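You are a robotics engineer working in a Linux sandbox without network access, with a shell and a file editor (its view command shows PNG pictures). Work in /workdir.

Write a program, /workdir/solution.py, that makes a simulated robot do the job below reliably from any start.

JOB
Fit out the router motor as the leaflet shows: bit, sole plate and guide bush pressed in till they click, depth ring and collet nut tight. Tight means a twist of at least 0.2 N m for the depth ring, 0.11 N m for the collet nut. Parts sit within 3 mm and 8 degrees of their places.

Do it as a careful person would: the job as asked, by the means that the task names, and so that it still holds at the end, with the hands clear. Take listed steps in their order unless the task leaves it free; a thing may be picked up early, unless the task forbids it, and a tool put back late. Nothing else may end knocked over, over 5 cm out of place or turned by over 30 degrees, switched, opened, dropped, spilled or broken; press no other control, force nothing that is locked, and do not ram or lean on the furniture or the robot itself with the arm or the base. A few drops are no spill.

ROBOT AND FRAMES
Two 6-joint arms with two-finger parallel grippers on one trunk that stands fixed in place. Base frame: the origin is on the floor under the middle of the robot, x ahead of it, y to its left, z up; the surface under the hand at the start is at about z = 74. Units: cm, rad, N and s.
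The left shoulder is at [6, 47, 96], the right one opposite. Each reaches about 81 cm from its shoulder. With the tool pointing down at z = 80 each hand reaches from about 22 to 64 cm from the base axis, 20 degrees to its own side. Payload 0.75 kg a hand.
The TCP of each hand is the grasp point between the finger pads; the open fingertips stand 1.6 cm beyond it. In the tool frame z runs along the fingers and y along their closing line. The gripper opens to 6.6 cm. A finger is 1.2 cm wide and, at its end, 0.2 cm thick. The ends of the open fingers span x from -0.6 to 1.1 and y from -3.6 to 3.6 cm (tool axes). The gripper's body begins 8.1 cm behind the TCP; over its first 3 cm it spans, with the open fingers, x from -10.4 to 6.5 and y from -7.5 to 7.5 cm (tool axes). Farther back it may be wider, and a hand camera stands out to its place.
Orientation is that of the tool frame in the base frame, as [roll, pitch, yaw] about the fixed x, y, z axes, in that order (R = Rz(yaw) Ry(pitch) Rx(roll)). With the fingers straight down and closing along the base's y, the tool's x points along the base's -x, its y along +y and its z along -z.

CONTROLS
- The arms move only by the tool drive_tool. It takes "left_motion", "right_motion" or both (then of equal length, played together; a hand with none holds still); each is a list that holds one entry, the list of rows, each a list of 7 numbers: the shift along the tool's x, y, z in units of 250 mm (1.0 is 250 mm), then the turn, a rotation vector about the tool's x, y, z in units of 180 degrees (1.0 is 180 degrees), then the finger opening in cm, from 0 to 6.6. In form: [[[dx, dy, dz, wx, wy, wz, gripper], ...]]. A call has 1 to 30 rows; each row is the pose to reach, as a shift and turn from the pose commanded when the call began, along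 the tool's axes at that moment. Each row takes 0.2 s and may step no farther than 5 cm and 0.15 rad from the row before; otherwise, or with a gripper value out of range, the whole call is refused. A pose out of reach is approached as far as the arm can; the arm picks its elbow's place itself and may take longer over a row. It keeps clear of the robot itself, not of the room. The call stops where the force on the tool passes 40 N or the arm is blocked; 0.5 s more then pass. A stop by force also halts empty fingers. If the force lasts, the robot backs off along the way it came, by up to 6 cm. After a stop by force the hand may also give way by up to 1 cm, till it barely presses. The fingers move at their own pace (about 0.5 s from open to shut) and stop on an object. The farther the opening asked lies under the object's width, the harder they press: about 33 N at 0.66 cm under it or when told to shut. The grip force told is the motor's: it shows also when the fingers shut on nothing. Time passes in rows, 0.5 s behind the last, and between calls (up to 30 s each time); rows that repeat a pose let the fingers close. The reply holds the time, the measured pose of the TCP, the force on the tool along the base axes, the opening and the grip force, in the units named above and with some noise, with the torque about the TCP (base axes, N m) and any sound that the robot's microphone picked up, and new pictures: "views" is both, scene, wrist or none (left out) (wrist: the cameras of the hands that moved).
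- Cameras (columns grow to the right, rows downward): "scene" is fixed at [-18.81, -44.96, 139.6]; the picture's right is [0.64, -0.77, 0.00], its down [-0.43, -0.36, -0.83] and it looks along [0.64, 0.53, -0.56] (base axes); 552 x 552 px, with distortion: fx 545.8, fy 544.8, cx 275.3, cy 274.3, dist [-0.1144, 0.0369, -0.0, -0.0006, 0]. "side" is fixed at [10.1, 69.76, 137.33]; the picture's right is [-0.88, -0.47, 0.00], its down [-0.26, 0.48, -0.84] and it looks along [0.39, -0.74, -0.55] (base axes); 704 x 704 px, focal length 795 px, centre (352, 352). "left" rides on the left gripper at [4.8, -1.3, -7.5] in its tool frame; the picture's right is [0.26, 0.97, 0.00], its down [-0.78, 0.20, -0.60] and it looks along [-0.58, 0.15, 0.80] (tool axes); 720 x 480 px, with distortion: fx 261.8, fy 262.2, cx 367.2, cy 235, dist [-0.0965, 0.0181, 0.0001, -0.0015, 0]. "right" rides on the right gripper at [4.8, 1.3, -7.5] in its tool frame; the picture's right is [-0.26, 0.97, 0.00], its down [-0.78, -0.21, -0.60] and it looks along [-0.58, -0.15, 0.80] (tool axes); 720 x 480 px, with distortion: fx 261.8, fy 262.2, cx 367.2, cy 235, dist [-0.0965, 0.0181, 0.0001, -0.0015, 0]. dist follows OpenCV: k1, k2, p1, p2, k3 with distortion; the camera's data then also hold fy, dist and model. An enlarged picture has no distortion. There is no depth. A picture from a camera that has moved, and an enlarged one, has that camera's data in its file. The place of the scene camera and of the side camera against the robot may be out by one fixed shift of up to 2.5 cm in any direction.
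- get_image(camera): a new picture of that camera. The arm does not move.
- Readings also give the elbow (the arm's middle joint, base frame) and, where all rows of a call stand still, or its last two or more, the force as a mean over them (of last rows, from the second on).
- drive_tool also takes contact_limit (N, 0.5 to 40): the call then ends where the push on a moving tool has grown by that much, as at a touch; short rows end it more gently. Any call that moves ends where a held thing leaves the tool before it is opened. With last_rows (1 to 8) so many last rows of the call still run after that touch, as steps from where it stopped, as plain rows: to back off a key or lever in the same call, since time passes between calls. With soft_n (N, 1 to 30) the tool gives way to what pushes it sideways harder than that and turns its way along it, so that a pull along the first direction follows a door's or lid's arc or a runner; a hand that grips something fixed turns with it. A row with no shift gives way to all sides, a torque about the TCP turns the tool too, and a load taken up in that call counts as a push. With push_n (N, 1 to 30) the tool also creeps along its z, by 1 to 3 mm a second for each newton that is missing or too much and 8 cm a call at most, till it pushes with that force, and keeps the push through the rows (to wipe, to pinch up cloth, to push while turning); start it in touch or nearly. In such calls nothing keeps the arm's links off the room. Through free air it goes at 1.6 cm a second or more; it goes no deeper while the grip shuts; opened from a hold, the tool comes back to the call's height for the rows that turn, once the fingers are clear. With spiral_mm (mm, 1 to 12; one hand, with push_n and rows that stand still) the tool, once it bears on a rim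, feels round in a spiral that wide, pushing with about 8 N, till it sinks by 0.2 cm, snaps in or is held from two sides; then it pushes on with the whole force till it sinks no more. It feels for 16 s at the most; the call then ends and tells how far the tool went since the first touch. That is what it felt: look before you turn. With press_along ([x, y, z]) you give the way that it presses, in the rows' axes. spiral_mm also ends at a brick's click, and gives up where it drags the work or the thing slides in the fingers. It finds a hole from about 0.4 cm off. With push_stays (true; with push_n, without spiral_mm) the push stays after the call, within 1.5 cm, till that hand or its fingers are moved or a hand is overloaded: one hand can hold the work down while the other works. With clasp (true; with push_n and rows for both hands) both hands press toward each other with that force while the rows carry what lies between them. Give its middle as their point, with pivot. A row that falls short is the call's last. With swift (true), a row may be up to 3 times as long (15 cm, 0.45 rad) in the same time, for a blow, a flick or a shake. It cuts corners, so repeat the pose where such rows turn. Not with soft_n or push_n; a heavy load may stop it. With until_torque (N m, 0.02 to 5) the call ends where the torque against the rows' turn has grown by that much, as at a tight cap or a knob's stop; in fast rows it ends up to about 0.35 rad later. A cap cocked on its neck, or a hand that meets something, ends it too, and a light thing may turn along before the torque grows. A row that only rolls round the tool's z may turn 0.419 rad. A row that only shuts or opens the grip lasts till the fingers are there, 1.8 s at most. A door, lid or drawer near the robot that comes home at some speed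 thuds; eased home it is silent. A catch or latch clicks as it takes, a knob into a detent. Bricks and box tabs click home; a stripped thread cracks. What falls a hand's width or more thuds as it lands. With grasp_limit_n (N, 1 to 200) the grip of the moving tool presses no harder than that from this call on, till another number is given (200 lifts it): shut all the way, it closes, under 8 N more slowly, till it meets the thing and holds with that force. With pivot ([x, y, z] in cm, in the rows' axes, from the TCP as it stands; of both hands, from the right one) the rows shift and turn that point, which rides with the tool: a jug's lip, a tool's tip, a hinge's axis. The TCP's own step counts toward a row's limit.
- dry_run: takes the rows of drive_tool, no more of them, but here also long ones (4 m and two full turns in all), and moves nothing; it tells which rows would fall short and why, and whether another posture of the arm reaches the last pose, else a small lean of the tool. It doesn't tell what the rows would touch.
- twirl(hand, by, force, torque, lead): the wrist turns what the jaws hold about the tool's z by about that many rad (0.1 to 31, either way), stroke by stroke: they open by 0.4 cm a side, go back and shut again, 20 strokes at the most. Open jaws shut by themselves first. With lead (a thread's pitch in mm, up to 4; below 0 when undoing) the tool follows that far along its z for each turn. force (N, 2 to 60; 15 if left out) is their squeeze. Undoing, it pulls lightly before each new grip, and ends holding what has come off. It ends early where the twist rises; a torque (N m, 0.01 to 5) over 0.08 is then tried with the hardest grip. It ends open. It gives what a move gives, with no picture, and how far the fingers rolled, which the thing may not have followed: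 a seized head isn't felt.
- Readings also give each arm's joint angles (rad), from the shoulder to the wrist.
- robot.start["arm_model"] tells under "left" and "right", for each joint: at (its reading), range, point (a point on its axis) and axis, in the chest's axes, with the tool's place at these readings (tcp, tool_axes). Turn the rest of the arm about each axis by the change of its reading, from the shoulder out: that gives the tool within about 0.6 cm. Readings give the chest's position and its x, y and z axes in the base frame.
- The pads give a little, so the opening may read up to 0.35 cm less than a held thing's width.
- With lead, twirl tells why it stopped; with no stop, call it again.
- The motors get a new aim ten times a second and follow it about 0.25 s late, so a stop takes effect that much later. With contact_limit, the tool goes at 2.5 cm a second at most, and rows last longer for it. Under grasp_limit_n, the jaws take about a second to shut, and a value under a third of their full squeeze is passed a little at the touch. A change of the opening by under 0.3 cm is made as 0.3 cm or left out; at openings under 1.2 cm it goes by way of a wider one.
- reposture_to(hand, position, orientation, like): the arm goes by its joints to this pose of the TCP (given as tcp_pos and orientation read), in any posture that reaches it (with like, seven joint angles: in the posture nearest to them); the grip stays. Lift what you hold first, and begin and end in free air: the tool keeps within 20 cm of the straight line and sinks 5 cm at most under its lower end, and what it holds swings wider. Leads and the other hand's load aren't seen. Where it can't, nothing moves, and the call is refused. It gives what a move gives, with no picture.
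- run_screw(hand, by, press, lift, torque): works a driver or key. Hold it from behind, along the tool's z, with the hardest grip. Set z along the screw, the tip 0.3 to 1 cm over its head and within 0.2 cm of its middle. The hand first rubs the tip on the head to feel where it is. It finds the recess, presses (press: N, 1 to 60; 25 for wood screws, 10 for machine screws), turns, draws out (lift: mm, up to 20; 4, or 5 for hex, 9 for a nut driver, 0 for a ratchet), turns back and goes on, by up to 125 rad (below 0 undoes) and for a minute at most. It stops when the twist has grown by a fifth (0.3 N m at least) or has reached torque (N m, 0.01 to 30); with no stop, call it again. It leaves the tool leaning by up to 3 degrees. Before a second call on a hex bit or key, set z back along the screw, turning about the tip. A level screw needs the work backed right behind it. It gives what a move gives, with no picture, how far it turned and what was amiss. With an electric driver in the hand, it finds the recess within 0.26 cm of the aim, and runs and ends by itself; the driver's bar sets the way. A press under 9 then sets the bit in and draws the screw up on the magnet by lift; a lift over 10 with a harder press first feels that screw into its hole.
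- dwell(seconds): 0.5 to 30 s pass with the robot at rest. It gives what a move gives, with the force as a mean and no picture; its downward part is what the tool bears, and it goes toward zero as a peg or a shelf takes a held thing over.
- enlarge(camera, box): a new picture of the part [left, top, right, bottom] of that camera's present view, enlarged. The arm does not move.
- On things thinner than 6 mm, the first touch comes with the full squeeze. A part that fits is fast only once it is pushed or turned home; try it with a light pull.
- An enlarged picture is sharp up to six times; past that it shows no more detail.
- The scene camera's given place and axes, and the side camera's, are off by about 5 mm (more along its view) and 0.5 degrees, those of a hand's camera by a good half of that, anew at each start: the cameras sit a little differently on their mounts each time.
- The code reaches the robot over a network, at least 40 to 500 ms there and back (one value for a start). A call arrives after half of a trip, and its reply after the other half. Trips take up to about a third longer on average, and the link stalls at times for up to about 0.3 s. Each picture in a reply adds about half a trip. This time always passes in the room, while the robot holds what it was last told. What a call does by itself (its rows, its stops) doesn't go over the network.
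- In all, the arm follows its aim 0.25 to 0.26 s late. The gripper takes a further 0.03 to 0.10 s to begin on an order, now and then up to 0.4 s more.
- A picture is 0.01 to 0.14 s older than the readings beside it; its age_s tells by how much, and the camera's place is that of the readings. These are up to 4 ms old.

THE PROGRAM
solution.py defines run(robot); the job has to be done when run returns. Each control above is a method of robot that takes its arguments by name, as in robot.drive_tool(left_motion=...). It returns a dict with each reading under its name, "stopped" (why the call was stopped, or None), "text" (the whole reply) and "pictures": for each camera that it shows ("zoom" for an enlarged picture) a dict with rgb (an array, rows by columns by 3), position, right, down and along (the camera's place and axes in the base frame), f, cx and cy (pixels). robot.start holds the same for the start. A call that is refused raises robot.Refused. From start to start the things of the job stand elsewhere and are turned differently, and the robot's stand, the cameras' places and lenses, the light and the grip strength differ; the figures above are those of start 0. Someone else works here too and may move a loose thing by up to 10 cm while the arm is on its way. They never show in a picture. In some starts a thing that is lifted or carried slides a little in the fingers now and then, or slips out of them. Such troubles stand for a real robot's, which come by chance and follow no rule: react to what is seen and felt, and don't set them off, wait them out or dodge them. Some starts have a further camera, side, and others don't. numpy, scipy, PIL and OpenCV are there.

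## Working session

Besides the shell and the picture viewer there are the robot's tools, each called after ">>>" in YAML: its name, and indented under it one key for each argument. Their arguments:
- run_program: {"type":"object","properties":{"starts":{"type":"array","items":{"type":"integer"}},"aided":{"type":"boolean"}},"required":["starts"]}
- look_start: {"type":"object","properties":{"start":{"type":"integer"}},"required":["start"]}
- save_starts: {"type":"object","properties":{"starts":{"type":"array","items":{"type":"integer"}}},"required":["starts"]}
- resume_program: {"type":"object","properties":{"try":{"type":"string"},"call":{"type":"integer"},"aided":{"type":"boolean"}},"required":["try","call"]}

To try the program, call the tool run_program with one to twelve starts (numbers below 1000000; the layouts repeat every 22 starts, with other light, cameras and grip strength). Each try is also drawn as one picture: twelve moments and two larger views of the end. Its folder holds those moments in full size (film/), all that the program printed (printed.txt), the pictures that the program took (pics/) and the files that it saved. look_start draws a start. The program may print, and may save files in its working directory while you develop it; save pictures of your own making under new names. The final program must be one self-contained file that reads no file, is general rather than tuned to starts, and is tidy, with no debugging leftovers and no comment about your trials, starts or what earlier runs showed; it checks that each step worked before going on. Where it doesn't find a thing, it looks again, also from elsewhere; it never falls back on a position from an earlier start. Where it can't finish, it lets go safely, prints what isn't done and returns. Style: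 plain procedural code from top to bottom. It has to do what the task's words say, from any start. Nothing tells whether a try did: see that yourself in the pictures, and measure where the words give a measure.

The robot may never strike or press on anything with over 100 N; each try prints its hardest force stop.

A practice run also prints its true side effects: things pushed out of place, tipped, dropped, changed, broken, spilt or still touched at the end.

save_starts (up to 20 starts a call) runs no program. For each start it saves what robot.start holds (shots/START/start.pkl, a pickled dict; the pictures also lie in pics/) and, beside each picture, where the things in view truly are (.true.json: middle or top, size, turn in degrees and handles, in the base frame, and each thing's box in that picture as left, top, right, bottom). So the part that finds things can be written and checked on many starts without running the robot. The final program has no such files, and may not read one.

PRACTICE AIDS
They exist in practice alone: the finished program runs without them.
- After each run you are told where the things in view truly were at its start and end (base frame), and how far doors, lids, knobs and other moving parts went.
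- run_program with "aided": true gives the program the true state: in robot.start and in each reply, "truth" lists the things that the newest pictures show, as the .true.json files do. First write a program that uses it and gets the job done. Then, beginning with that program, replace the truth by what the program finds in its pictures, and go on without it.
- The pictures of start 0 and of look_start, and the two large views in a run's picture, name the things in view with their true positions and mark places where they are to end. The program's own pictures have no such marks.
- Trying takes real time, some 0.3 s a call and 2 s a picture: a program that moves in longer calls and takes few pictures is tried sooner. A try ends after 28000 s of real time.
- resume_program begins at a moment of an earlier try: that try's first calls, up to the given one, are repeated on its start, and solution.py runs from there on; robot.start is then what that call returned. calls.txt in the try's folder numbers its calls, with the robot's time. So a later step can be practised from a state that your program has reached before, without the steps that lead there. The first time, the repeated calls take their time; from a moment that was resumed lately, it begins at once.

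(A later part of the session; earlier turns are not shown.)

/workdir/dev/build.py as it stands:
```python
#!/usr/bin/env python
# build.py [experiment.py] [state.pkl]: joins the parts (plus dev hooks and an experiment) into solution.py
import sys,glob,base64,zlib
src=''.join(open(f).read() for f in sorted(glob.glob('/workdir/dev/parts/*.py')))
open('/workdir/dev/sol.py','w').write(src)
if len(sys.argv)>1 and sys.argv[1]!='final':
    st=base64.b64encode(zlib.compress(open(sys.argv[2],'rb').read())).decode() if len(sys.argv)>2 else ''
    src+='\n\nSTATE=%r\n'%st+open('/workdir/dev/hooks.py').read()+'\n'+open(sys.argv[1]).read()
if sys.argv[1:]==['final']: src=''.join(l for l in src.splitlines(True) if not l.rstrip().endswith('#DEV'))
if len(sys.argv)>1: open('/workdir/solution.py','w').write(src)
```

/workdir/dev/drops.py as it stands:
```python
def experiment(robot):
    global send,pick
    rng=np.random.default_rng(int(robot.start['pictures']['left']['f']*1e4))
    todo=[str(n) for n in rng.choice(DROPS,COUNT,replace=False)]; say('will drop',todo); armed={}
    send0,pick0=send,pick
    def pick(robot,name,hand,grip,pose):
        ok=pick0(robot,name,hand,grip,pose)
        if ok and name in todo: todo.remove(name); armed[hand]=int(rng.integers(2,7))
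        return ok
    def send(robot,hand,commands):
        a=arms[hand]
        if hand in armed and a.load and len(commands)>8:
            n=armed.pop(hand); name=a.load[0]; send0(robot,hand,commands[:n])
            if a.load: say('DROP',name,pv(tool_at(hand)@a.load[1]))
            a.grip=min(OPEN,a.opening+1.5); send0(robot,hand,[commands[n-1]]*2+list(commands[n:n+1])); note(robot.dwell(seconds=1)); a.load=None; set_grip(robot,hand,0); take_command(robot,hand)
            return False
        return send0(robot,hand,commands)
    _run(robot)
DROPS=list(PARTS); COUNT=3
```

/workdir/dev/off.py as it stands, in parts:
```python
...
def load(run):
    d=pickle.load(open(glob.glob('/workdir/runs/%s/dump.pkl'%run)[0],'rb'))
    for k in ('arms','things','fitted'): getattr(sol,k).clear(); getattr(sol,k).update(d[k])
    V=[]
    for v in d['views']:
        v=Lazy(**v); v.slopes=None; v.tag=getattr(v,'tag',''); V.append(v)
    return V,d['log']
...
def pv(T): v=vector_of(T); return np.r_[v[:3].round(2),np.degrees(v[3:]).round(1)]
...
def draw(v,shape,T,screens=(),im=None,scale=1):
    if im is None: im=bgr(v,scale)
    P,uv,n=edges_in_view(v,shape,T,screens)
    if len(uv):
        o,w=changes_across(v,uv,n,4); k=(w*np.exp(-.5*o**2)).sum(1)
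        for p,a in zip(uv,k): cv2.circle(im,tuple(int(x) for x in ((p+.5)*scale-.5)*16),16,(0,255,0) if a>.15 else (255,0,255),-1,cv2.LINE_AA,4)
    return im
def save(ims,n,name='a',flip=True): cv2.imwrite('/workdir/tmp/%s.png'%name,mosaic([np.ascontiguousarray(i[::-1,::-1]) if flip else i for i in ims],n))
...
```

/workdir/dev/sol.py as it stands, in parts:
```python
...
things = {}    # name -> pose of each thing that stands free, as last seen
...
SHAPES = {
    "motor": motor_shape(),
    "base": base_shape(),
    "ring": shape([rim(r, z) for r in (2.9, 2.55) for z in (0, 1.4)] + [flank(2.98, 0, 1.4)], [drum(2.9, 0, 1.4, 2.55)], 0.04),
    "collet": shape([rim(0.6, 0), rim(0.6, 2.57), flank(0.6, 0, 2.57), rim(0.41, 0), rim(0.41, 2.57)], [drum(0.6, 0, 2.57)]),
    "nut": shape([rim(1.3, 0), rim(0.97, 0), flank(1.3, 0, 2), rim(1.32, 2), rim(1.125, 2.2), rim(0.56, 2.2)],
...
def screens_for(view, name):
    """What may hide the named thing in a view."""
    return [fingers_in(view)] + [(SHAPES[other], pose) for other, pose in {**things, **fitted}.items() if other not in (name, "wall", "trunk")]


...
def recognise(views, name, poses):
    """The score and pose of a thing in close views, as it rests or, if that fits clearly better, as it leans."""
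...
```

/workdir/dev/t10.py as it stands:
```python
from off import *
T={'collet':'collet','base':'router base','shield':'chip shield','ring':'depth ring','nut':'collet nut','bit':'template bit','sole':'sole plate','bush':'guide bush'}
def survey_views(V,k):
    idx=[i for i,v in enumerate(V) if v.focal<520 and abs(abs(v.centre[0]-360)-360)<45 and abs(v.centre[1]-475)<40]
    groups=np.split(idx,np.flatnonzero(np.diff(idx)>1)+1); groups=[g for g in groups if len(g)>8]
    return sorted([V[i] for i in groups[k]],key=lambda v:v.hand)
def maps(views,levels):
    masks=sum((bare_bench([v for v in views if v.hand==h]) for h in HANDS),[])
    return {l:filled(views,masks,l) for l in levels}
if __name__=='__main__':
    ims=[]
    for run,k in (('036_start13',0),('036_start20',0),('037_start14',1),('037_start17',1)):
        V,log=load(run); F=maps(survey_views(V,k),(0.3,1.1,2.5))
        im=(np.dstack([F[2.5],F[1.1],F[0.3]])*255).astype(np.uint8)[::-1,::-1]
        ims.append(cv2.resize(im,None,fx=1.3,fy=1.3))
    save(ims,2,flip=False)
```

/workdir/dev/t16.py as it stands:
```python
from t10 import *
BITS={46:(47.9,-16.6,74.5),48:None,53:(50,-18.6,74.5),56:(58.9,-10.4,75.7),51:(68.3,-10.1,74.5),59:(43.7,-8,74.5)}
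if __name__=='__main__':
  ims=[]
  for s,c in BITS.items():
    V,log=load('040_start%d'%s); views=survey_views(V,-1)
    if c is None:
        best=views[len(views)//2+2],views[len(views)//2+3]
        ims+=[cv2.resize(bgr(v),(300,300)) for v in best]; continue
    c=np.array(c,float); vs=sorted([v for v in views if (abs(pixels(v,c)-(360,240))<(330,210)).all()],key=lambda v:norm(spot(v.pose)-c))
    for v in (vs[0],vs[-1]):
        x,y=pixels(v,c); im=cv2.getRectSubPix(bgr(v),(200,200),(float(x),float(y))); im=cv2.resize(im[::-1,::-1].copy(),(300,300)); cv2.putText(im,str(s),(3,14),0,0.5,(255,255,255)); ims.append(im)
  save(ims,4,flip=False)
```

```bash
cd /workdir/dev; timeout 300 python t16.py; for s in 46 48 51 53 56 59; do echo == $s; grep -n -E "DROP bit|inspect|PLAN bit|survey" /workdir/runs/040_start$s/log.txt | cut -c1-170 | tail -8; done
```

```text
== 46
173:[1274 t=2380] PLAN bit False
174:[1316 t=2460] inspect bit [-0.39 -0.72 -0.27 -0.54 -0.47 -0.68 -0.1  -0.39 -0.3  -0.1  -0.36 -0.41 -0.39 -0.42 -0.38] 0.41 [ 47.75 -19.26  74.2  -60.4   72.8   62.  ]
175:[1321 t=2474] inspect bit [-0.39 -0.72 -0.27 -0.54 -0.47 -0.68 -0.1  -0.39 -0.3  -0.1  -0.36 -0.41 -0.39 -0.42 -0.38] 0.41 [ 48.21  28.33  74.2  -23.    86.3   23.6 ]
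176:[1325 t=2485] inspect bit [-0.39 -0.72 -0.27 -0.54 -0.47 -0.68 -0.1  -0.39 -0.3  -0.1  -0.36 -0.41 -0.39 -0.42 -0.38] 0.31 [ 67.01  26.85  74.2  -26.4   85.6   27.1 ]
177:[1329 t=2495] inspect bit [-0.39 -0.72 -0.27 -0.54 -0.47 -0.68 -0.1  -0.39 -0.3  -0.1  -0.36 -0.41 -0.39 -0.42 -0.38] 0.25 [ 48.66 -15.78  74.2   77.2   61.9  -79.2 ]
178:[1333 t=2505] inspect bit [-0.39 -0.72 -0.27 -0.54 -0.47 -0.68 -0.1  -0.39 -0.3  -0.1  -0.36 -0.41 -0.39 -0.42 -0.38] 0.24 [45.77 -1.86 88.6   0.    0.    0.9 ]
179:[1333 t=2505] survey {'trunk': [0.0, 0.0, 0.0], 'leaflet': [70.23, -7.02, 0.9], 'wall': [79.0, 0.0, 0.0], 'rest': [50.01, 32.6, 25.6], 'block': [38.05, -21.92, -9.1],
180:[1333 t=2505] PLAN bit False
== 48
186:[1369 t=2298] inspect bush [-0.72 -0.3  -0.49 -0.49 -0.48 -0.42 -0.25 -0.4  -0.39] 0.74 [ 35.08 -23.48  73.85   0.     0.    -0.  ]
187:[1373 t=2314] inspect bit [-0.39 -0.44 -0.5  -0.41 -0.42 -0.37 -0.37 -0.36 -0.37 -0.35 -0.4  -0.5  -0.38 -0.4  -0.41] 0.39 [ 42.85 -26.23  76.06   1.7   88.5   -1.7 ]
188:[1377 t=2326] inspect bit [-0.39 -0.44 -0.5  -0.41 -0.42 -0.37 -0.37 -0.36 -0.37 -0.35 -0.4  -0.5  -0.38 -0.4  -0.41] 0.44 [ 19.52  22.1   74.26  67.7   68.5  -69.4 ]
189:[1384 t=2348] inspect bit [-0.39 -0.44 -0.5  -0.41 -0.42 -0.37 -0.37 -0.36 -0.37 -0.35 -0.4  -0.5  -0.38 -0.4  -0.41] 0.35 [ 19.95   4.02  74.26  68.5   68.   -70.3 ]
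190:[1390 t=2366] inspect bit [-0.39 -0.44 -0.5  -0.41 -0.42 -0.37 -0.37 -0.36 -0.37 -0.35 -0.4  -0.5  -0.38 -0.4  -0.41] 0.39 [ 19.92  -2.43  74.26  68.3   68.1  -70.1 ]
191:[1394 t=2375] inspect bit [-0.39 -0.44 -0.5  -0.41 -0.42 -0.37 -0.37 -0.36 -0.37 -0.35 -0.4  -0.5  -0.38 -0.4  -0.41] 0.45 [43.54 -1.45 88.65  0.    0.    0.1 ]
192:[1394 t=2375] survey {'trunk': [0.0, 0.0, 0.0], 'leaflet': [61.58, 3.46, -3.9], 'wall': [74.4, 0.0, 0.0], 'rest': [47.99, 31.85, 13.1], 'block': [45.07, -21.14, 0.1],
193:[1394 t=2375] PLAN bit False
== 51
132:[1004 t=1615] survey {'trunk': [0.0, 0.0, 0.0], 'leaflet': [73.07, 17.79, -3.8], 'wall': [84.0, 0.0, 0.0], 'rest': [55.05, 41.11, 5.4], 'block': [55.23, -11.9, -6.3],
133:[1004 t=1615] PLAN bit None
134:[1044 t=1684] inspect bit [-0.47 -0.78 -0.56 -0.38 -0.39 -0.58 -0.44 -0.47 -0.33 -0.36 -0.52 -0.48 -0.45 -0.52 -0.46] 0.77 [  71.19   -9.97   74.28 -124.8     1.8   1
135:[1044 t=1684] survey {'trunk': [0.0, 0.0, 0.0], 'leaflet': [73.07, 17.79, -3.8], 'wall': [84.0, 0.0, 0.0], 'rest': [55.09, 40.86, -174.4], 'block': [55.24, -12.01, -6
136:[1044 t=1684] PLAN bit None
137:[1084 t=1752] inspect bit [-0.48 -0.77 -0.49 -0.34 -0.25 -0.52 -0.61 -0.19 -0.37 -0.57 -0.48 -0.48 -0.49 -0.5  -0.5 ] 0.78 [  71.16   -9.98   74.28 -124.8     1.8   1
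138:[1084 t=1752] survey {'trunk': [0.0, 0.0, 0.0], 'leaflet': [73.07, 17.79, -3.8], 'wall': [84.0, 0.0, 0.0], 'rest': [55.04, 40.88, 5.4], 'block': [55.2, -11.95, -6.3],
139:[1084 t=1752] PLAN bit None
== 53
167:[1212 t=2231] PLAN bit False
168:[1254 t=2310] inspect bit [-0.31 -0.41 -0.5  -0.4  -0.39 -0.33 -0.44 -0.39 -0.38 -0.33 -0.38 -0.48 -0.41 -0.42 -0.51] 0.37 [  45.72  -14.23   76.01  117.8    15.2  -1
169:[1259 t=2326] inspect bit [-0.31 -0.41 -0.5  -0.4  -0.39 -0.33 -0.44 -0.39 -0.38 -0.33 -0.38 -0.48 -0.41 -0.42 -0.51] 0.33 [ 22.06 -14.49  74.21  67.2   68.8  -69.  ]
170:[1263 t=2336] inspect bit [-0.31 -0.41 -0.5  -0.4  -0.39 -0.33 -0.44 -0.39 -0.38 -0.33 -0.38 -0.48 -0.41 -0.42 -0.51] 0.40 [ 43.83 -27.34  76.01 -10.9   88.    11.1 ]
171:[1267 t=2349] inspect bit [-0.31 -0.41 -0.5  -0.4  -0.39 -0.33 -0.44 -0.39 -0.38 -0.33 -0.38 -0.48 -0.41 -0.42 -0.51] 0.40 [ 20.15   0.39  74.21 -68.7   67.8   70.5 ]
172:[1272 t=2362] inspect bit [-0.31 -0.41 -0.5  -0.4  -0.39 -0.33 -0.44 -0.39 -0.38 -0.33 -0.38 -0.48 -0.41 -0.42 -0.51] 0.30 [41.98 -2.81 88.6   0.    0.    0.7 ]
173:[1272 t=2362] survey {'trunk': [0.0, 0.0, 0.0], 'leaflet': [61.96, -7.16, 0.7], 'wall': [74.6, 0.0, 0.0], 'rest': [31.11, 27.11, -142.1], 'block': [44.48, -21.84, 13.
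174:[1272 t=2362] PLAN bit False
== 56
181:[1301 t=1970] PLAN bit False
182:[1342 t=2030] inspect bit [-0.39  0.01  0.02  0.03  0.04  0.05  0.06 -0.42 -0.56 -0.41 -0.39 -0.5  -0.41 -0.52 -0.42] 0.50 [ 55.06 -10.76  74.26  -1.9   88.5    2.  ]
183:[1346 t=2039] inspect bit [-0.39  0.01  0.02  0.03  0.04  0.05  0.06 -0.42 -0.56 -0.41 -0.39 -0.5  -0.41 -0.52 -0.42] 0.40 [  59.29  -21.07   76.06  118.6    13.7  -1
184:[1350 t=2052] inspect bit [-0.39  0.01  0.02  0.03  0.04  0.05  0.06 -0.42 -0.56 -0.41 -0.39 -0.5  -0.41 -0.52 -0.42] 0.44 [ 57.95 -23.9   76.06 -74.4   63.9   76.4 ]
185:[1354 t=2061] inspect bit [-0.39  0.01  0.02  0.03  0.04  0.05  0.06 -0.42 -0.56 -0.41 -0.39 -0.5  -0.41 -0.52 -0.42] 0.38 [  56.46  -10.39   76.06  121.1     9.2  -1
186:[1360 t=2078] inspect bit [-0.39  0.01  0.02  0.03  0.04  0.05  0.06 -0.42 -0.56 -0.41 -0.39 -0.5  -0.41 -0.52 -0.42] 0.37 [55.55  4.1  88.66  0.    0.   -0.1 ]
187:[1360 t=2078] survey {'trunk': [0.0, 0.0, 0.0], 'leaflet': [75.21, 11.93, -0.1], 'wall': [88.8, 0.0, 0.0], 'rest': [58.97, 27.3, 160.7], 'block': [54.33, -17.49, 5.9]
188:[1360 t=2078] PLAN bit False
== 59
138:[1106 t=1857] PLAN bit None
139:[1149 t=1937] inspect bit [-0.45 -0.74 -0.15 -0.67 -0.19 -0.41  0.06 -0.14 -0.1  -0.6  -0.4  -0.49 -0.43 -0.5  -0.42] 0.74 [ 45.01 -11.07  74.28 -81.3   58.7   83.4 ]
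140:[1149 t=1937] survey {'trunk': [0.0, 0.0, 0.0], 'leaflet': [63.86, 8.38, -2.3], 'wall': [74.6, 0.0, 0.0], 'rest': [50.09, 38.35, -33.6], 'block': [41.71, -14.89, 17.3
141:[1149 t=1937] PLAN bit None
142:[1191 t=2012] inspect bit [-0.45 -0.74 -0.07 -0.24 -0.82 -0.71 -0.41 -0.47 -0.61  0.09 -0.45 -0.46 -0.45 -0.42 -0.41] 0.51 [ 37.02  -8.94  74.28 -14.2   87.7   14.6 ]
143:[1196 t=2026] inspect bit [-0.45 -0.74 -0.07 -0.24 -0.82 -0.71 -0.41 -0.47 -0.61  0.09 -0.45 -0.46 -0.45 -0.42 -0.41] 0.70 [ 45.   -11.08  74.28 -81.3   58.7   83.4 ]
144:[1196 t=2026] survey {'trunk': [0.0, 0.0, 0.0], 'leaflet': [63.86, 8.38, -2.3], 'wall': [74.6, 0.0, 0.0], 'rest': [50.18, 38.57, 146.2], 'block': [41.69, -14.91, 17.3
145:[1196 t=2026] PLAN bit None
```

View /workdir/tmp/a.png

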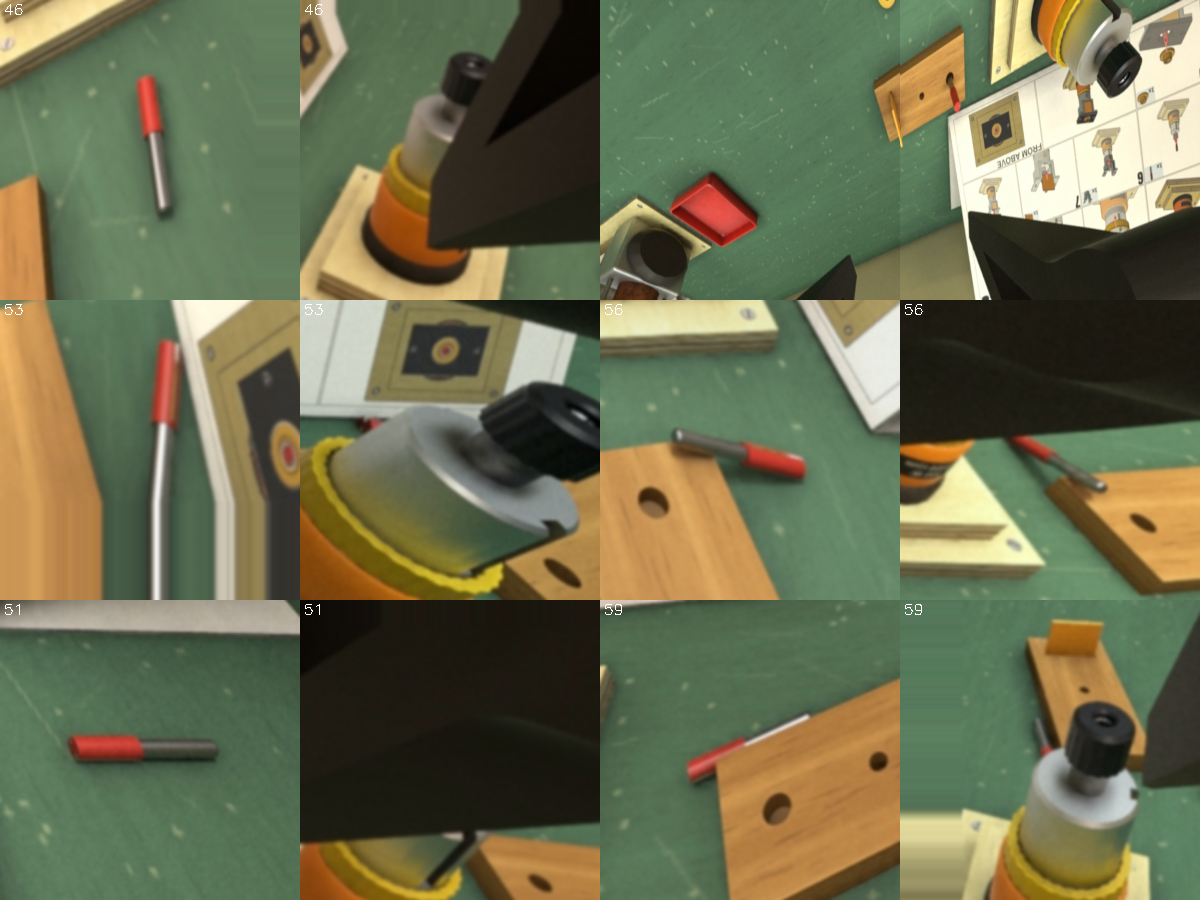

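```bash
cd /workdir/dev; cat > t17.py <<'E'
from t10 import *
ims=[]
for s,ks in ((46,(-5,-10)),(56,(-5,)),(59,(-1,))):
    V,log=load('040_start%d'%s); I=[l for l in log if l['kind']=='inspect' and l['name']=='bit']
    for k in ks:
        l=I[k]; things.clear(); things.update(l['things']); vs=[V[i] for i in l['views']]
        sc,p=recognise(vs,'bit',l['poses']); print(s,k,sc,pv(p))
        for v in vs: ims.append(cv2.resize(draw(v,SHAPES['bit'],p,screens_for(v,'bit')),(540,360)))
save(ims,2)
E
timeout 500 python t17.py
```

```text
46 -5 0.4398748483703568 [ 47.75 -19.26  74.2  -60.4   72.8   62.  ]
46 -10 0.5346057192895252 [ 47.42 -19.19  74.2  -57.7   74.2   59.2 ]
56 -5 0.5180927637740668 [  60.84  -10.16   74.26  117.1    16.4  -120.2 ]
59 -1 0.7008148501772561 [ 45.   -11.08  74.28 -81.3   58.7   83.4 ]
```

View /workdir/tmp/a.png

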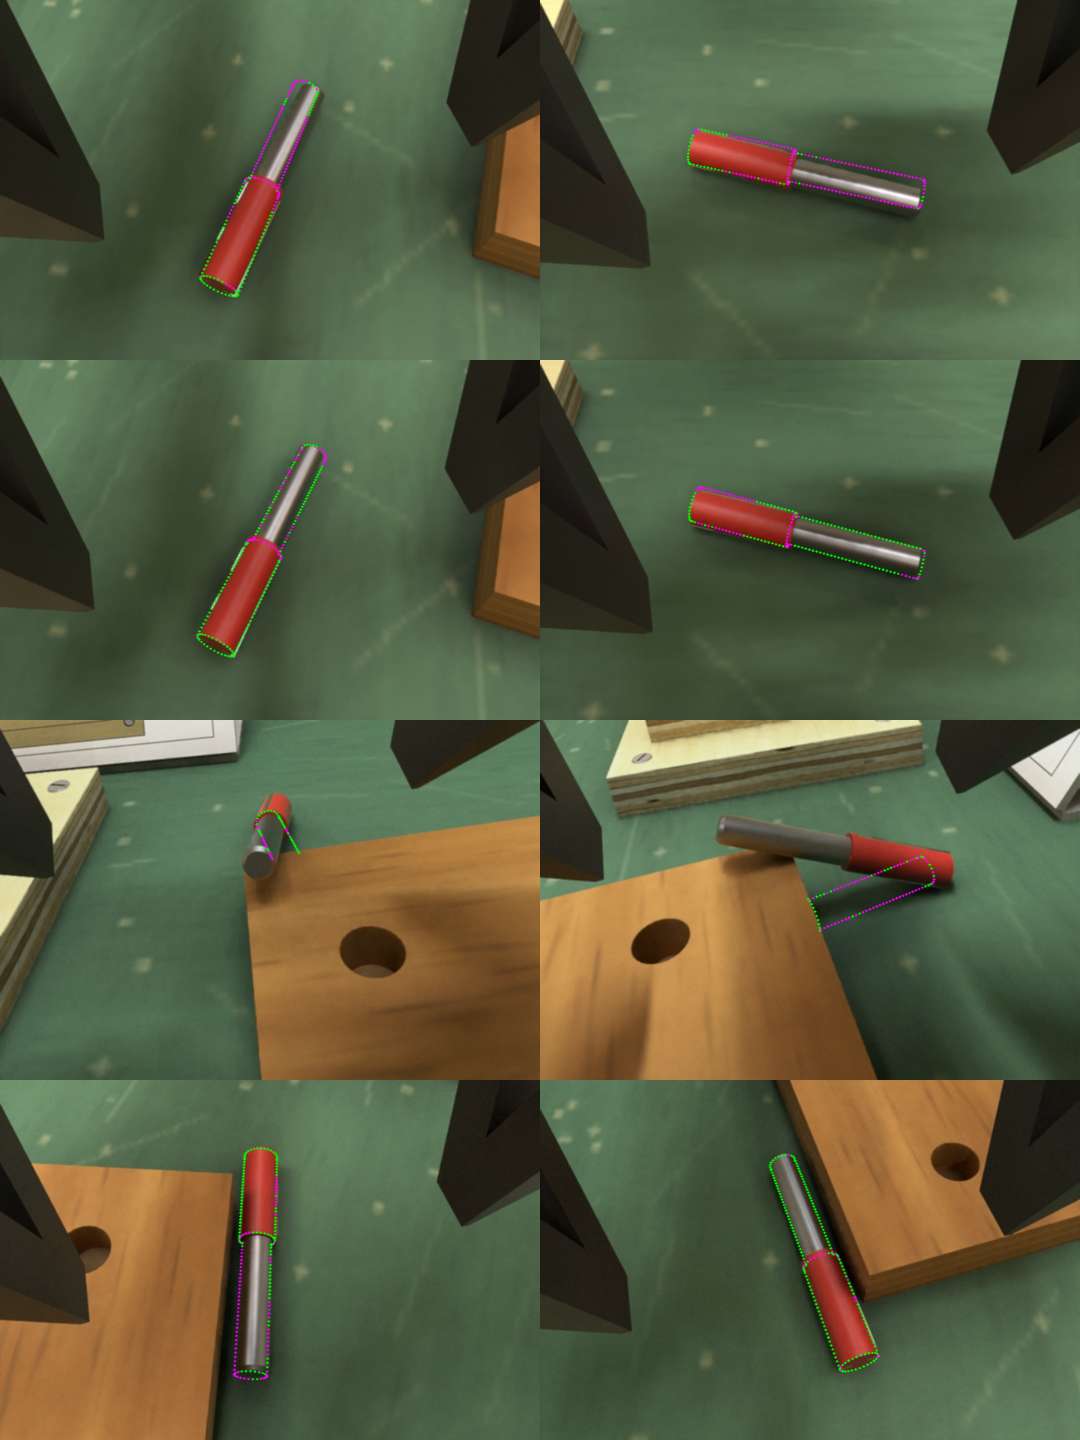

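```bash
cd /workdir/dev; sed -i "s/rng=np.random.default_rng(.*/rng=np.random.default_rng(int(robot.start['pictures']['left']['rgb'].sum()))/; s/^DROPS=.*/DROPS=['collet','base','shield','sole','bush']; COUNT=3/" drops.py; python build.py drops.py; python -m py_compile ../solution.py && echo ok
```

```text
ok
```

>>> run_program:
  starts: [78,81,66,67,68,69,70,71,72,73,74,75]

```text
start 78: the program ran to its end; ended at 2172 s after 1315 calls; force stops 0; side effects: none; picture: runs/041_start78/film.png
truly, at the start (base frame, cm): collet middle [48.7, -15.0, 75.3], turned -153.0 degrees; router base middle [42.8, 24.6, 78.8], turned 24.0 degrees; chip shield middle [55.8, -22.2, 76.9], turned 5.0 degrees; depth ring middle [46.2, 13.0, 74.7], turned 113.0 degrees; collet nut middle [46.7, 5.2, 75.1], turned 171.0 degrees; template bit middle [55.4, -17.2, 77.6], turned -85.0 degrees; sole plate middle [59.6, 27.2, 75.8], turned -109.0 degrees; guide bush middle [56.7, -33.5, 74.7], turned -82.0 degrees; sole rest middle [59.6, 27.2, 74.7], turned -109.0 degrees; collet block middle [55.4, -17.2, 74.9], turned -85.0 degrees
truly, at the end (base frame, cm): collet middle [57.5, 4.0, 90.1], turned 59.0 degrees; router base middle [57.5, 4.1, 88.7], turned -90.0 degrees; chip shield middle [49.4, -18.4, 74.1], turned -173.0 degrees; depth ring middle [57.5, 4.0, 83.2], turned 18.0 degrees; collet nut middle [57.5, 4.0, 90.7], turned 141.0 degrees; template bit middle [57.5, 4.1, 92.0], turned 0.0 degrees; sole plate middle [59.6, 27.2, 75.8], turned -109.0 degrees; guide bush middle [56.7, -33.5, 74.7], turned -82.0 degrees; collet block middle [55.4, -17.2, 74.9], turned -85.0 degrees; sole rest middle [59.6, 27.2, 74.7], turned -109.0 degrees
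Not done: shield, sole, bush

start 81: the program ran to its end; ended at 2291 s after 1370 calls; force stops 0; side effects: none; picture: runs/041_start81/film.png
truly, at the start (base frame, cm): collet middle [47.5, 21.3, 75.3], turned -10.0 degrees; router base middle [33.5, 45.2, 78.8], turned -138.0 degrees; chip shield middle [43.2, -19.4, 76.9], turned 17.0 degrees; depth ring middle [37.4, 26.7, 74.7], turned -124.0 degrees; collet nut middle [49.5, 25.5, 75.1], turned -55.0 degrees; template bit middle [41.7, -14.6, 77.6], turned -73.0 degrees; sole plate middle [49.6, 38.5, 75.8], turned -123.0 degrees; guide bush middle [30.5, -8.0, 74.7], turned 112.0 degrees; sole rest middle [49.6, 38.5, 74.7], turned -123.0 degrees; collet block middle [41.7, -14.6, 74.9], turned -73.0 degrees; leaflet middle [63.5, 8.5, 87.3], turned -92.0 degrees
truly, at the end (base frame, cm): collet middle [42.5, 9.0, 90.1], turned 94.0 degrees; router base middle [42.6, 9.0, 88.7], turned -89.0 degrees; chip shield middle [40.1, 9.0, 90.5], turned 91.0 degrees; depth ring middle [42.5, 9.0, 83.2], turned -129.0 degrees; collet nut middle [42.5, 9.0, 90.7], turned 21.0 degrees; template bit middle [42.5, 9.0, 92.0], turned -109.0 degrees; sole plate middle [42.5, 9.0, 93.4], turned 91.0 degrees; guide bush middle [42.5, 9.0, 94.0], turned 37.0 degrees; sole rest middle [49.6, 38.5, 74.7], turned -123.0 degrees; collet block middle [41.8, -14.9, 74.9], turned -73.0 degrees; scrap tray middle [44.0, -59.5, 75.2], turned -90.0 degrees
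The router is fitted out.

start 66: the program ran to its end; ended at 1909 s after 1268 calls; force stops 0; side effects: none; picture: runs/041_start66/film.png
truly, at the start (base frame, cm): collet middle [40.4, -30.8, 75.3], turned -179.0 degrees; router base middle [31.2, 23.5, 78.8], turned 74.0 degrees; chip shield middle [47.0, -24.8, 76.9], turned -3.0 degrees; depth ring middle [32.5, -0.5, 74.7], turned 117.0 degrees; collet nut middle [33.2, -14.2, 75.1], turned -5.0 degrees; template bit middle [47.2, -19.7, 77.6], turned -93.0 degrees; sole plate middle [47.4, 30.1, 75.8], turned -51.0 degrees; guide bush middle [31.4, -26.1, 74.7], turned -121.0 degrees; leaflet middle [67.1, 4.9, 87.3], turned -96.0 degrees; sole rest middle [47.4, 30.1, 74.7], turned -51.0 degrees; collet block middle [47.2, -19.7, 74.9], turned -93.0 degrees
truly, at the end (base frame, cm): collet middle [47.5, -1.0, 90.1], turned -129.0 degrees; router base middle [47.5, -1.0, 88.7], turned -89.0 degrees; chip shield middle [45.0, -1.0, 90.5], turned 91.0 degrees; depth ring middle [47.5, -1.0, 83.2], turned 140.0 degrees; collet nut middle [47.5, -1.0, 90.7], turned -11.0 degrees; template bit middle [47.5, -1.0, 92.0], turned -53.0 degrees; sole plate middle [47.5, -1.0, 93.4], turned -90.0 degrees; guide bush middle [47.5, -1.0, 94.0], turned -159.0 degrees; sole rest middle [47.4, 30.1, 74.7], turned -51.0 degrees; collet block middle [47.2, -19.7, 74.9], turned -92.0 degrees
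The router is fitted out.

start 67: the program ran to its end; ended at 2408 s after 1391 calls; force stops 0; side effects: trim base is still touched; picture: runs/041_start67/film.png
truly, at the start (base frame, cm): collet middle [32.6, -4.8, 75.3], turned -22.0 degrees; router base middle [38.8, 28.1, 78.8], turned 55.0 degrees; chip shield middle [50.6, -16.8, 76.9], turned -3.0 degrees; depth ring middle [41.6, -8.2, 74.7], turned -176.0 degrees; collet nut middle [32.5, 13.2, 75.1], turned -135.0 degrees; template bit middle [50.9, -11.7, 77.6], turned -93.0 degrees; sole plate middle [57.1, 39.5, 75.8], turned -91.0 degrees; guide bush middle [34.4, 7.6, 74.7], turned -168.0 degrees; collet block middle [50.9, -11.7, 74.9], turned -93.0 degrees; sole rest middle [57.1, 39.5, 74.7], turned -91.0 degrees; leaflet middle [69.0, 10.0, 87.3], turned -89.0 degrees
truly, at the end (base frame, cm): collet middle [47.5, 9.0, 90.1], turned 51.0 degrees; router base middle [23.4, 23.0, 76.4], turned 180.0 degrees; chip shield middle [50.6, -16.8, 76.9], turned -3.0 degrees; depth ring middle [47.5, 9.0, 83.2], turned -119.0 degrees; collet nut middle [47.5, 9.0, 90.7], turned 74.0 degrees; template bit middle [47.6, 9.0, 92.0], turned -141.0 degrees; sole plate middle [57.1, 39.5, 75.8], turned -91.0 degrees; guide bush middle [34.4, 7.6, 74.7], turned -168.0 degrees; sole rest middle [57.1, 39.5, 74.7], turned -91.0 degrees; collet block middle [50.9, -11.8, 74.9], turned -93.0 degrees; scrap tray middle [49.0, -59.5, 75.2], turned -90.0 degrees
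Not done: base, shield, sole, bush

start 68: the program ran to its end; ended at 2379 s after 1362 calls; force stops 0; side effects: none; picture: runs/041_start68/film.png
truly, at the start (base frame, cm): collet middle [30.4, -3.4, 75.3], turned -26.0 degrees; router base middle [66.5, 28.8, 78.8], turned -117.0 degrees; chip shield middle [36.8, -27.0, 76.9], turned -11.0 degrees; depth ring middle [49.2, 15.3, 74.7], turned 114.0 degrees; collet nut middle [46.7, -15.1, 75.1], turned -36.0 degrees; template bit middle [37.8, -22.1, 77.6], turned -101.0 degrees; sole plate middle [50.2, 32.1, 75.8], turned -65.0 degrees; guide bush middle [33.2, -9.7, 74.7], turned 0.0 degrees; collet block middle [37.8, -22.1, 74.9], turned -101.0 degrees; sole rest middle [50.2, 32.1, 74.7], turned -65.0 degrees; leaflet middle [69.7, -7.6, 87.3], turned -89.0 degrees
truly, at the end (base frame, cm): collet middle [47.5, -1.0, 90.1], turned -61.0 degrees; router base middle [57.1, 17.5, 76.9], turned 110.0 degrees; chip shield middle [36.8, -26.9, 76.9], turned -11.0 degrees; depth ring middle [47.5, -1.0, 83.2], turned 61.0 degrees; collet nut middle [47.5, -1.0, 90.7], turned -126.0 degrees; template bit middle [47.5, -1.0, 92.0], turned -39.0 degrees; sole plate middle [50.2, 32.1, 75.8], turned -65.0 degrees; guide bush middle [33.2, -9.7, 74.7], turned 0.0 degrees; collet block middle [37.7, -22.0, 74.9], turned -101.0 degrees; sole rest middle [50.2, 32.1, 74.7], turned -65.0 degrees
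truly, parts that move: door lever turns from 0 (shut) to 40 (open) degrees: -0 at the start, -0 to -0 on the way, -0 at the end
Not done: base, shield, sole, bush

start 69: the program ran to its end; ended at 1686 s after 1214 calls; force stops 0; side effects: none; picture: runs/041_start69/film.png
truly, at the start (base frame, cm): collet middle [35.2, -27.9, 75.3], turned 80.0 degrees; router base middle [33.4, 6.1, 78.8], turned 153.0 degrees; chip shield middle [50.6, -26.1, 76.9], turned 10.0 degrees; depth ring middle [49.1, 15.4, 74.7], turned -33.0 degrees; collet nut middle [63.6, -34.6, 75.1], turned -97.0 degrees; template bit middle [49.7, -21.1, 77.6], turned -80.0 degrees; sole plate middle [48.4, 31.1, 75.8], turned -75.0 degrees; guide bush middle [37.7, -21.3, 74.7], turned 123.0 degrees; collet block middle [49.7, -21.1, 74.9], turned -80.0 degrees; sole rest middle [48.4, 31.1, 74.7], turned -75.0 degrees; leaflet middle [69.8, 3.7, 87.3], turned -90.0 degrees
truly, at the end (base frame, cm): collet middle [47.5, -0.9, 90.1], turned 20.0 degrees; router base middle [47.5, -1.0, 88.7], turned -90.0 degrees; chip shield middle [45.1, -1.0, 90.5], turned 90.0 degrees; depth ring middle [47.5, -1.0, 83.2], turned -165.0 degrees; collet nut middle [47.5, -1.0, 90.7], turned -154.0 degrees; template bit middle [47.5, -1.0, 92.1], turned -120.0 degrees; sole plate middle [47.5, -1.0, 93.4], turned -90.0 degrees; guide bush middle [47.5, -1.0, 94.0], turned 68.0 degrees; sole rest middle [48.4, 31.1, 74.7], turned -75.0 degrees; collet block middle [49.7, -21.3, 74.9], turned -80.0 degrees
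truly, parts that move: door lever turns from 0 (shut) to 40 (open) degrees: -0 at the start, -0 to -0 on the way, -0 at the end
The router is fitted out.

start 70: the program ran to its end; ended at 2320 s after 1235 calls; force stops 0; side effects: none; picture: runs/041_start70/film.png
truly, at the start (base frame, cm): collet middle [32.3, -4.1, 75.3], turned 22.0 degrees; router base middle [34.1, 25.1, 78.8], turned 76.0 degrees; chip shield middle [45.0, -26.0, 76.9], turned 0.0 degrees; depth ring middle [30.3, 10.0, 74.7], turned -145.0 degrees; collet nut middle [31.8, -16.5, 75.1], turned -152.0 degrees; template bit middle [45.0, -21.0, 77.6], turned -90.0 degrees; sole plate middle [47.9, 31.8, 75.8], turned -77.0 degrees; guide bush middle [34.9, -23.5, 74.7], turned -173.0 degrees; collet block middle [45.0, -21.0, 74.9], turned -90.0 degrees; leaflet middle [61.2, 3.7, 87.3], turned -93.0 degrees; sole rest middle [47.9, 31.8, 74.7], turned -77.0 degrees
truly, at the end (base frame, cm): collet middle [42.5, -1.0, 90.1], turned -68.0 degrees; router base middle [42.5, -0.9, 88.7], turned -90.0 degrees; chip shield middle [44.0, -22.8, 75.9], turned 6.0 degrees; depth ring middle [42.5, -1.0, 83.2], turned -164.0 degrees; collet nut middle [42.5, -1.0, 90.7], turned 142.0 degrees; template bit middle [42.4, -0.9, 92.1], turned -41.0 degrees; sole plate middle [47.9, 31.8, 75.8], turned -77.0 degrees; guide bush middle [34.9, -23.5, 74.7], turned -173.0 degrees; sole rest middle [47.9, 31.8, 74.7], turned -77.0 degrees; collet block middle [44.9, -21.1, 74.9], turned -90.0 degrees
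Not done: shield, sole, bush

start 71: the program ran to its end; ended at 2103 s after 1239 calls; force stops 0; side effects: trim base on the floor; picture: runs/041_start71/film.png
truly, at the start (base frame, cm): collet middle [56.5, 18.9, 75.3], turned 56.0 degrees; router base middle [46.1, 20.0, 78.8], turned 178.0 degrees; chip shield middle [44.5, -18.6, 76.9], turned 2.0 degrees; depth ring middle [40.3, 33.7, 74.7], turned -45.0 degrees; collet nut middle [49.6, -32.7, 75.1], turned -170.0 degrees; template bit middle [44.3, -13.6, 77.6], turned -88.0 degrees; sole plate middle [50.9, 32.5, 75.8], turned -88.0 degrees; guide bush middle [37.8, 12.7, 74.7], turned -35.0 degrees; collet block middle [44.3, -13.6, 74.9], turned -88.0 degrees; sole rest middle [50.9, 32.5, 74.7], turned -88.0 degrees; leaflet middle [70.7, 1.7, 87.3], turned -90.0 degrees
truly, at the end (base frame, cm): collet middle [52.5, 4.0, 90.1], turned 126.0 degrees; router base middle [31.5, -22.1, 3.7], turned 102.0 degrees; chip shield middle [44.4, -18.7, 76.9], turned 2.0 degrees; depth ring middle [52.5, 4.0, 83.2], turned -55.0 degrees; collet nut middle [52.5, 4.0, 90.7], turned -78.0 degrees; template bit middle [52.4, 4.0, 92.0], turned -10.0 degrees; sole plate middle [50.9, 32.5, 75.8], turned -88.0 degrees; guide bush middle [37.8, 12.7, 74.7], turned -35.0 degrees; sole rest middle [50.9, 32.5, 74.7], turned -88.0 degrees; collet block middle [44.2, -13.6, 74.9], turned -88.0 degrees
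Not done: base, shield, sole, bush

start 72: the program ran to its end; ended at 1863 s after 1192 calls; force stops 0; side effects: none; picture: runs/041_start72/film.png
truly, at the start (base frame, cm): collet middle [31.1, -6.9, 75.3], turned -8.0 degrees; router base middle [33.1, 4.9, 78.8], turned 106.0 degrees; chip shield middle [45.4, -24.6, 76.9], turned -5.0 degrees; depth ring middle [37.3, 23.9, 74.7], turned 120.0 degrees; collet nut middle [32.9, -25.2, 75.1], turned -7.0 degrees; template bit middle [45.9, -19.6, 77.6], turned -95.0 degrees; sole plate middle [49.7, 18.7, 75.8], turned -58.0 degrees; guide bush middle [35.6, -31.4, 74.7], turned -75.0 degrees; sole rest middle [49.7, 18.7, 74.7], turned -58.0 degrees; collet block middle [45.9, -19.6, 74.9], turned -95.0 degrees
truly, at the end (base frame, cm): collet middle [47.5, -1.0, 90.1], turned 106.0 degrees; router base middle [47.5, -1.0, 88.7], turned -90.0 degrees; chip shield middle [45.0, -1.0, 90.5], turned 90.0 degrees; depth ring middle [47.5, -1.0, 83.2], turned 148.0 degrees; collet nut middle [47.5, -1.0, 90.7], turned -39.0 degrees; template bit middle [47.5, -1.0, 92.0], turned -21.0 degrees; sole plate middle [47.5, -1.0, 93.4], turned -90.0 degrees; guide bush middle [47.5, -1.0, 94.0], turned -107.0 degrees; collet block middle [45.4, -19.9, 74.9], turned -95.0 degrees; sole rest middle [49.7, 18.7, 74.7], turned -58.0 degrees
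truly, parts that move: door lever turns from 0 (shut) to 40 (open) degrees: -0 at the start, -0 to -0 on the way, -0 at the end
The router is fitted out.

start 73: the program ran to its end; ended at 2263 s after 1212 calls; force stops 0; side effects: none; picture: runs/041_start73/film.png
truly, at the start (base frame, cm): collet middle [43.8, -16.3, 75.3], turned -72.0 degrees; router base middle [46.1, 21.6, 78.8], turned 108.0 degrees; chip shield middle [55.2, -16.8, 76.9], turned -7.0 degrees; depth ring middle [56.2, 27.1, 74.7], turned -124.0 degrees; collet nut middle [46.3, -8.5, 75.1], turned -41.0 degrees; template bit middle [55.8, -11.8, 77.6], turned -97.0 degrees; sole plate middle [55.5, 40.8, 75.8], turned -85.0 degrees; guide bush middle [42.6, 9.2, 74.7], turned -171.0 degrees; collet block middle [55.8, -11.8, 74.9], turned -97.0 degrees
truly, at the end (base frame, cm): collet middle [52.5, 9.0, 90.1], turned -126.0 degrees; router base middle [46.1, 21.6, 78.8], turned 108.0 degrees; chip shield middle [55.2, -16.8, 76.9], turned -7.0 degrees; depth ring middle [52.5, 9.0, 83.2], turned -78.0 degrees; collet nut middle [52.5, 9.0, 90.7], turned -25.0 degrees; template bit middle [57.2, -2.0, 75.4], turned 135.0 degrees; sole plate middle [55.5, 40.8, 75.8], turned -85.0 degrees; guide bush middle [42.6, 9.2, 74.7], turned -171.0 degrees; sole rest middle [55.5, 40.8, 74.7], turned -85.0 degrees
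Not done: bit, base, shield, sole, bush

start 74: the program ran to its end; ended at 1773 s after 1087 calls; force stops 0; side effects: none; picture: runs/041_start74/film.png
truly, at the start (base frame, cm): collet middle [46.6, 20.5, 75.3], turned 38.0 degrees; router base middle [34.9, -10.4, 78.8], turned -104.0 degrees; chip shield middle [45.4, -13.6, 76.9], turned 5.0 degrees; depth ring middle [37.0, 24.7, 74.7], turned -4.0 degrees; collet nut middle [29.9, 12.9, 75.1], turned -121.0 degrees; template bit middle [44.9, -8.6, 77.6], turned -85.0 degrees; sole plate middle [44.6, 36.5, 75.8], turned -100.0 degrees; guide bush middle [26.0, -1.6, 74.7], turned 62.0 degrees; collet block middle [44.9, -8.6, 74.9], turned -85.0 degrees; sole rest middle [44.6, 36.5, 74.7], turned -100.0 degrees; leaflet middle [63.0, 12.8, 87.3], turned -92.0 degrees
truly, at the end (base frame, cm): collet middle [42.5, 9.0, 90.1], turned 89.0 degrees; router base middle [27.4, -15.9, 76.9], turned -25.0 degrees; chip shield middle [45.4, -13.6, 76.9], turned 5.0 degrees; depth ring middle [42.5, 9.0, 83.2], turned -111.0 degrees; collet nut middle [42.5, 9.0, 90.7], turned -158.0 degrees; template bit middle [42.5, 9.0, 92.0], turned -107.0 degrees; sole plate middle [44.6, 36.5, 75.8], turned -100.0 degrees; guide bush middle [26.0, -1.6, 74.7], turned 62.0 degrees; sole rest middle [44.6, 36.5, 74.7], turned -100.0 degrees; collet block middle [44.9, -8.6, 74.9], turned -85.0 degrees; scrap tray middle [44.0, -59.5, 75.2], turned -90.0 degrees
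Not done: base, shield, sole, bush

start 75: the program ran to its end; ended at 1836 s after 1149 calls; force stops 0; side effects: none; picture: runs/041_start75/film.png
truly, at the start (base frame, cm): collet middle [30.7, -27.4, 75.3], turned -98.0 degrees; router base middle [45.0, 14.9, 78.8], turned -98.0 degrees; chip shield middle [45.0, -26.9, 76.9], turned 13.0 degrees; depth ring middle [35.5, 13.7, 74.7], turned -8.0 degrees; collet nut middle [31.6, 2.4, 75.1], turned 39.0 degrees; template bit middle [43.9, -22.0, 77.6], turned -77.0 degrees; sole plate middle [31.0, 26.8, 75.8], turned -53.0 degrees; guide bush middle [35.1, -20.2, 74.7], turned 106.0 degrees; sole rest middle [31.0, 26.8, 74.7], turned -53.0 degrees; leaflet middle [61.1, -7.8, 87.3], turned -90.0 degrees; collet block middle [43.9, -22.0, 74.9], turned -77.0 degrees
truly, at the end (base frame, cm): collet middle [42.5, -1.0, 90.1], turned -159.0 degrees; router base middle [42.5, -1.0, 88.7], turned -90.0 degrees; chip shield middle [40.1, -1.0, 90.5], turned 90.0 degrees; depth ring middle [42.5, -1.0, 83.2], turned -105.0 degrees; collet nut middle [42.5, -1.0, 90.7], turned 10.0 degrees; template bit middle [42.5, -1.0, 92.0], turned -141.0 degrees; sole plate middle [42.5, -1.0, 93.4], turned -89.0 degrees; guide bush middle [42.5, -1.0, 94.0], turned 165.0 degrees; sole rest middle [31.0, 26.8, 74.7], turned -53.0 degrees; collet block middle [43.7, -22.1, 74.9], turned -78.0 degrees
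truly, parts that move: door lever turns from 0 (shut) to 40 (open) degrees: -0 at the start, -0 to -0 on the way, -0 at the end
The router is fitted out.
```

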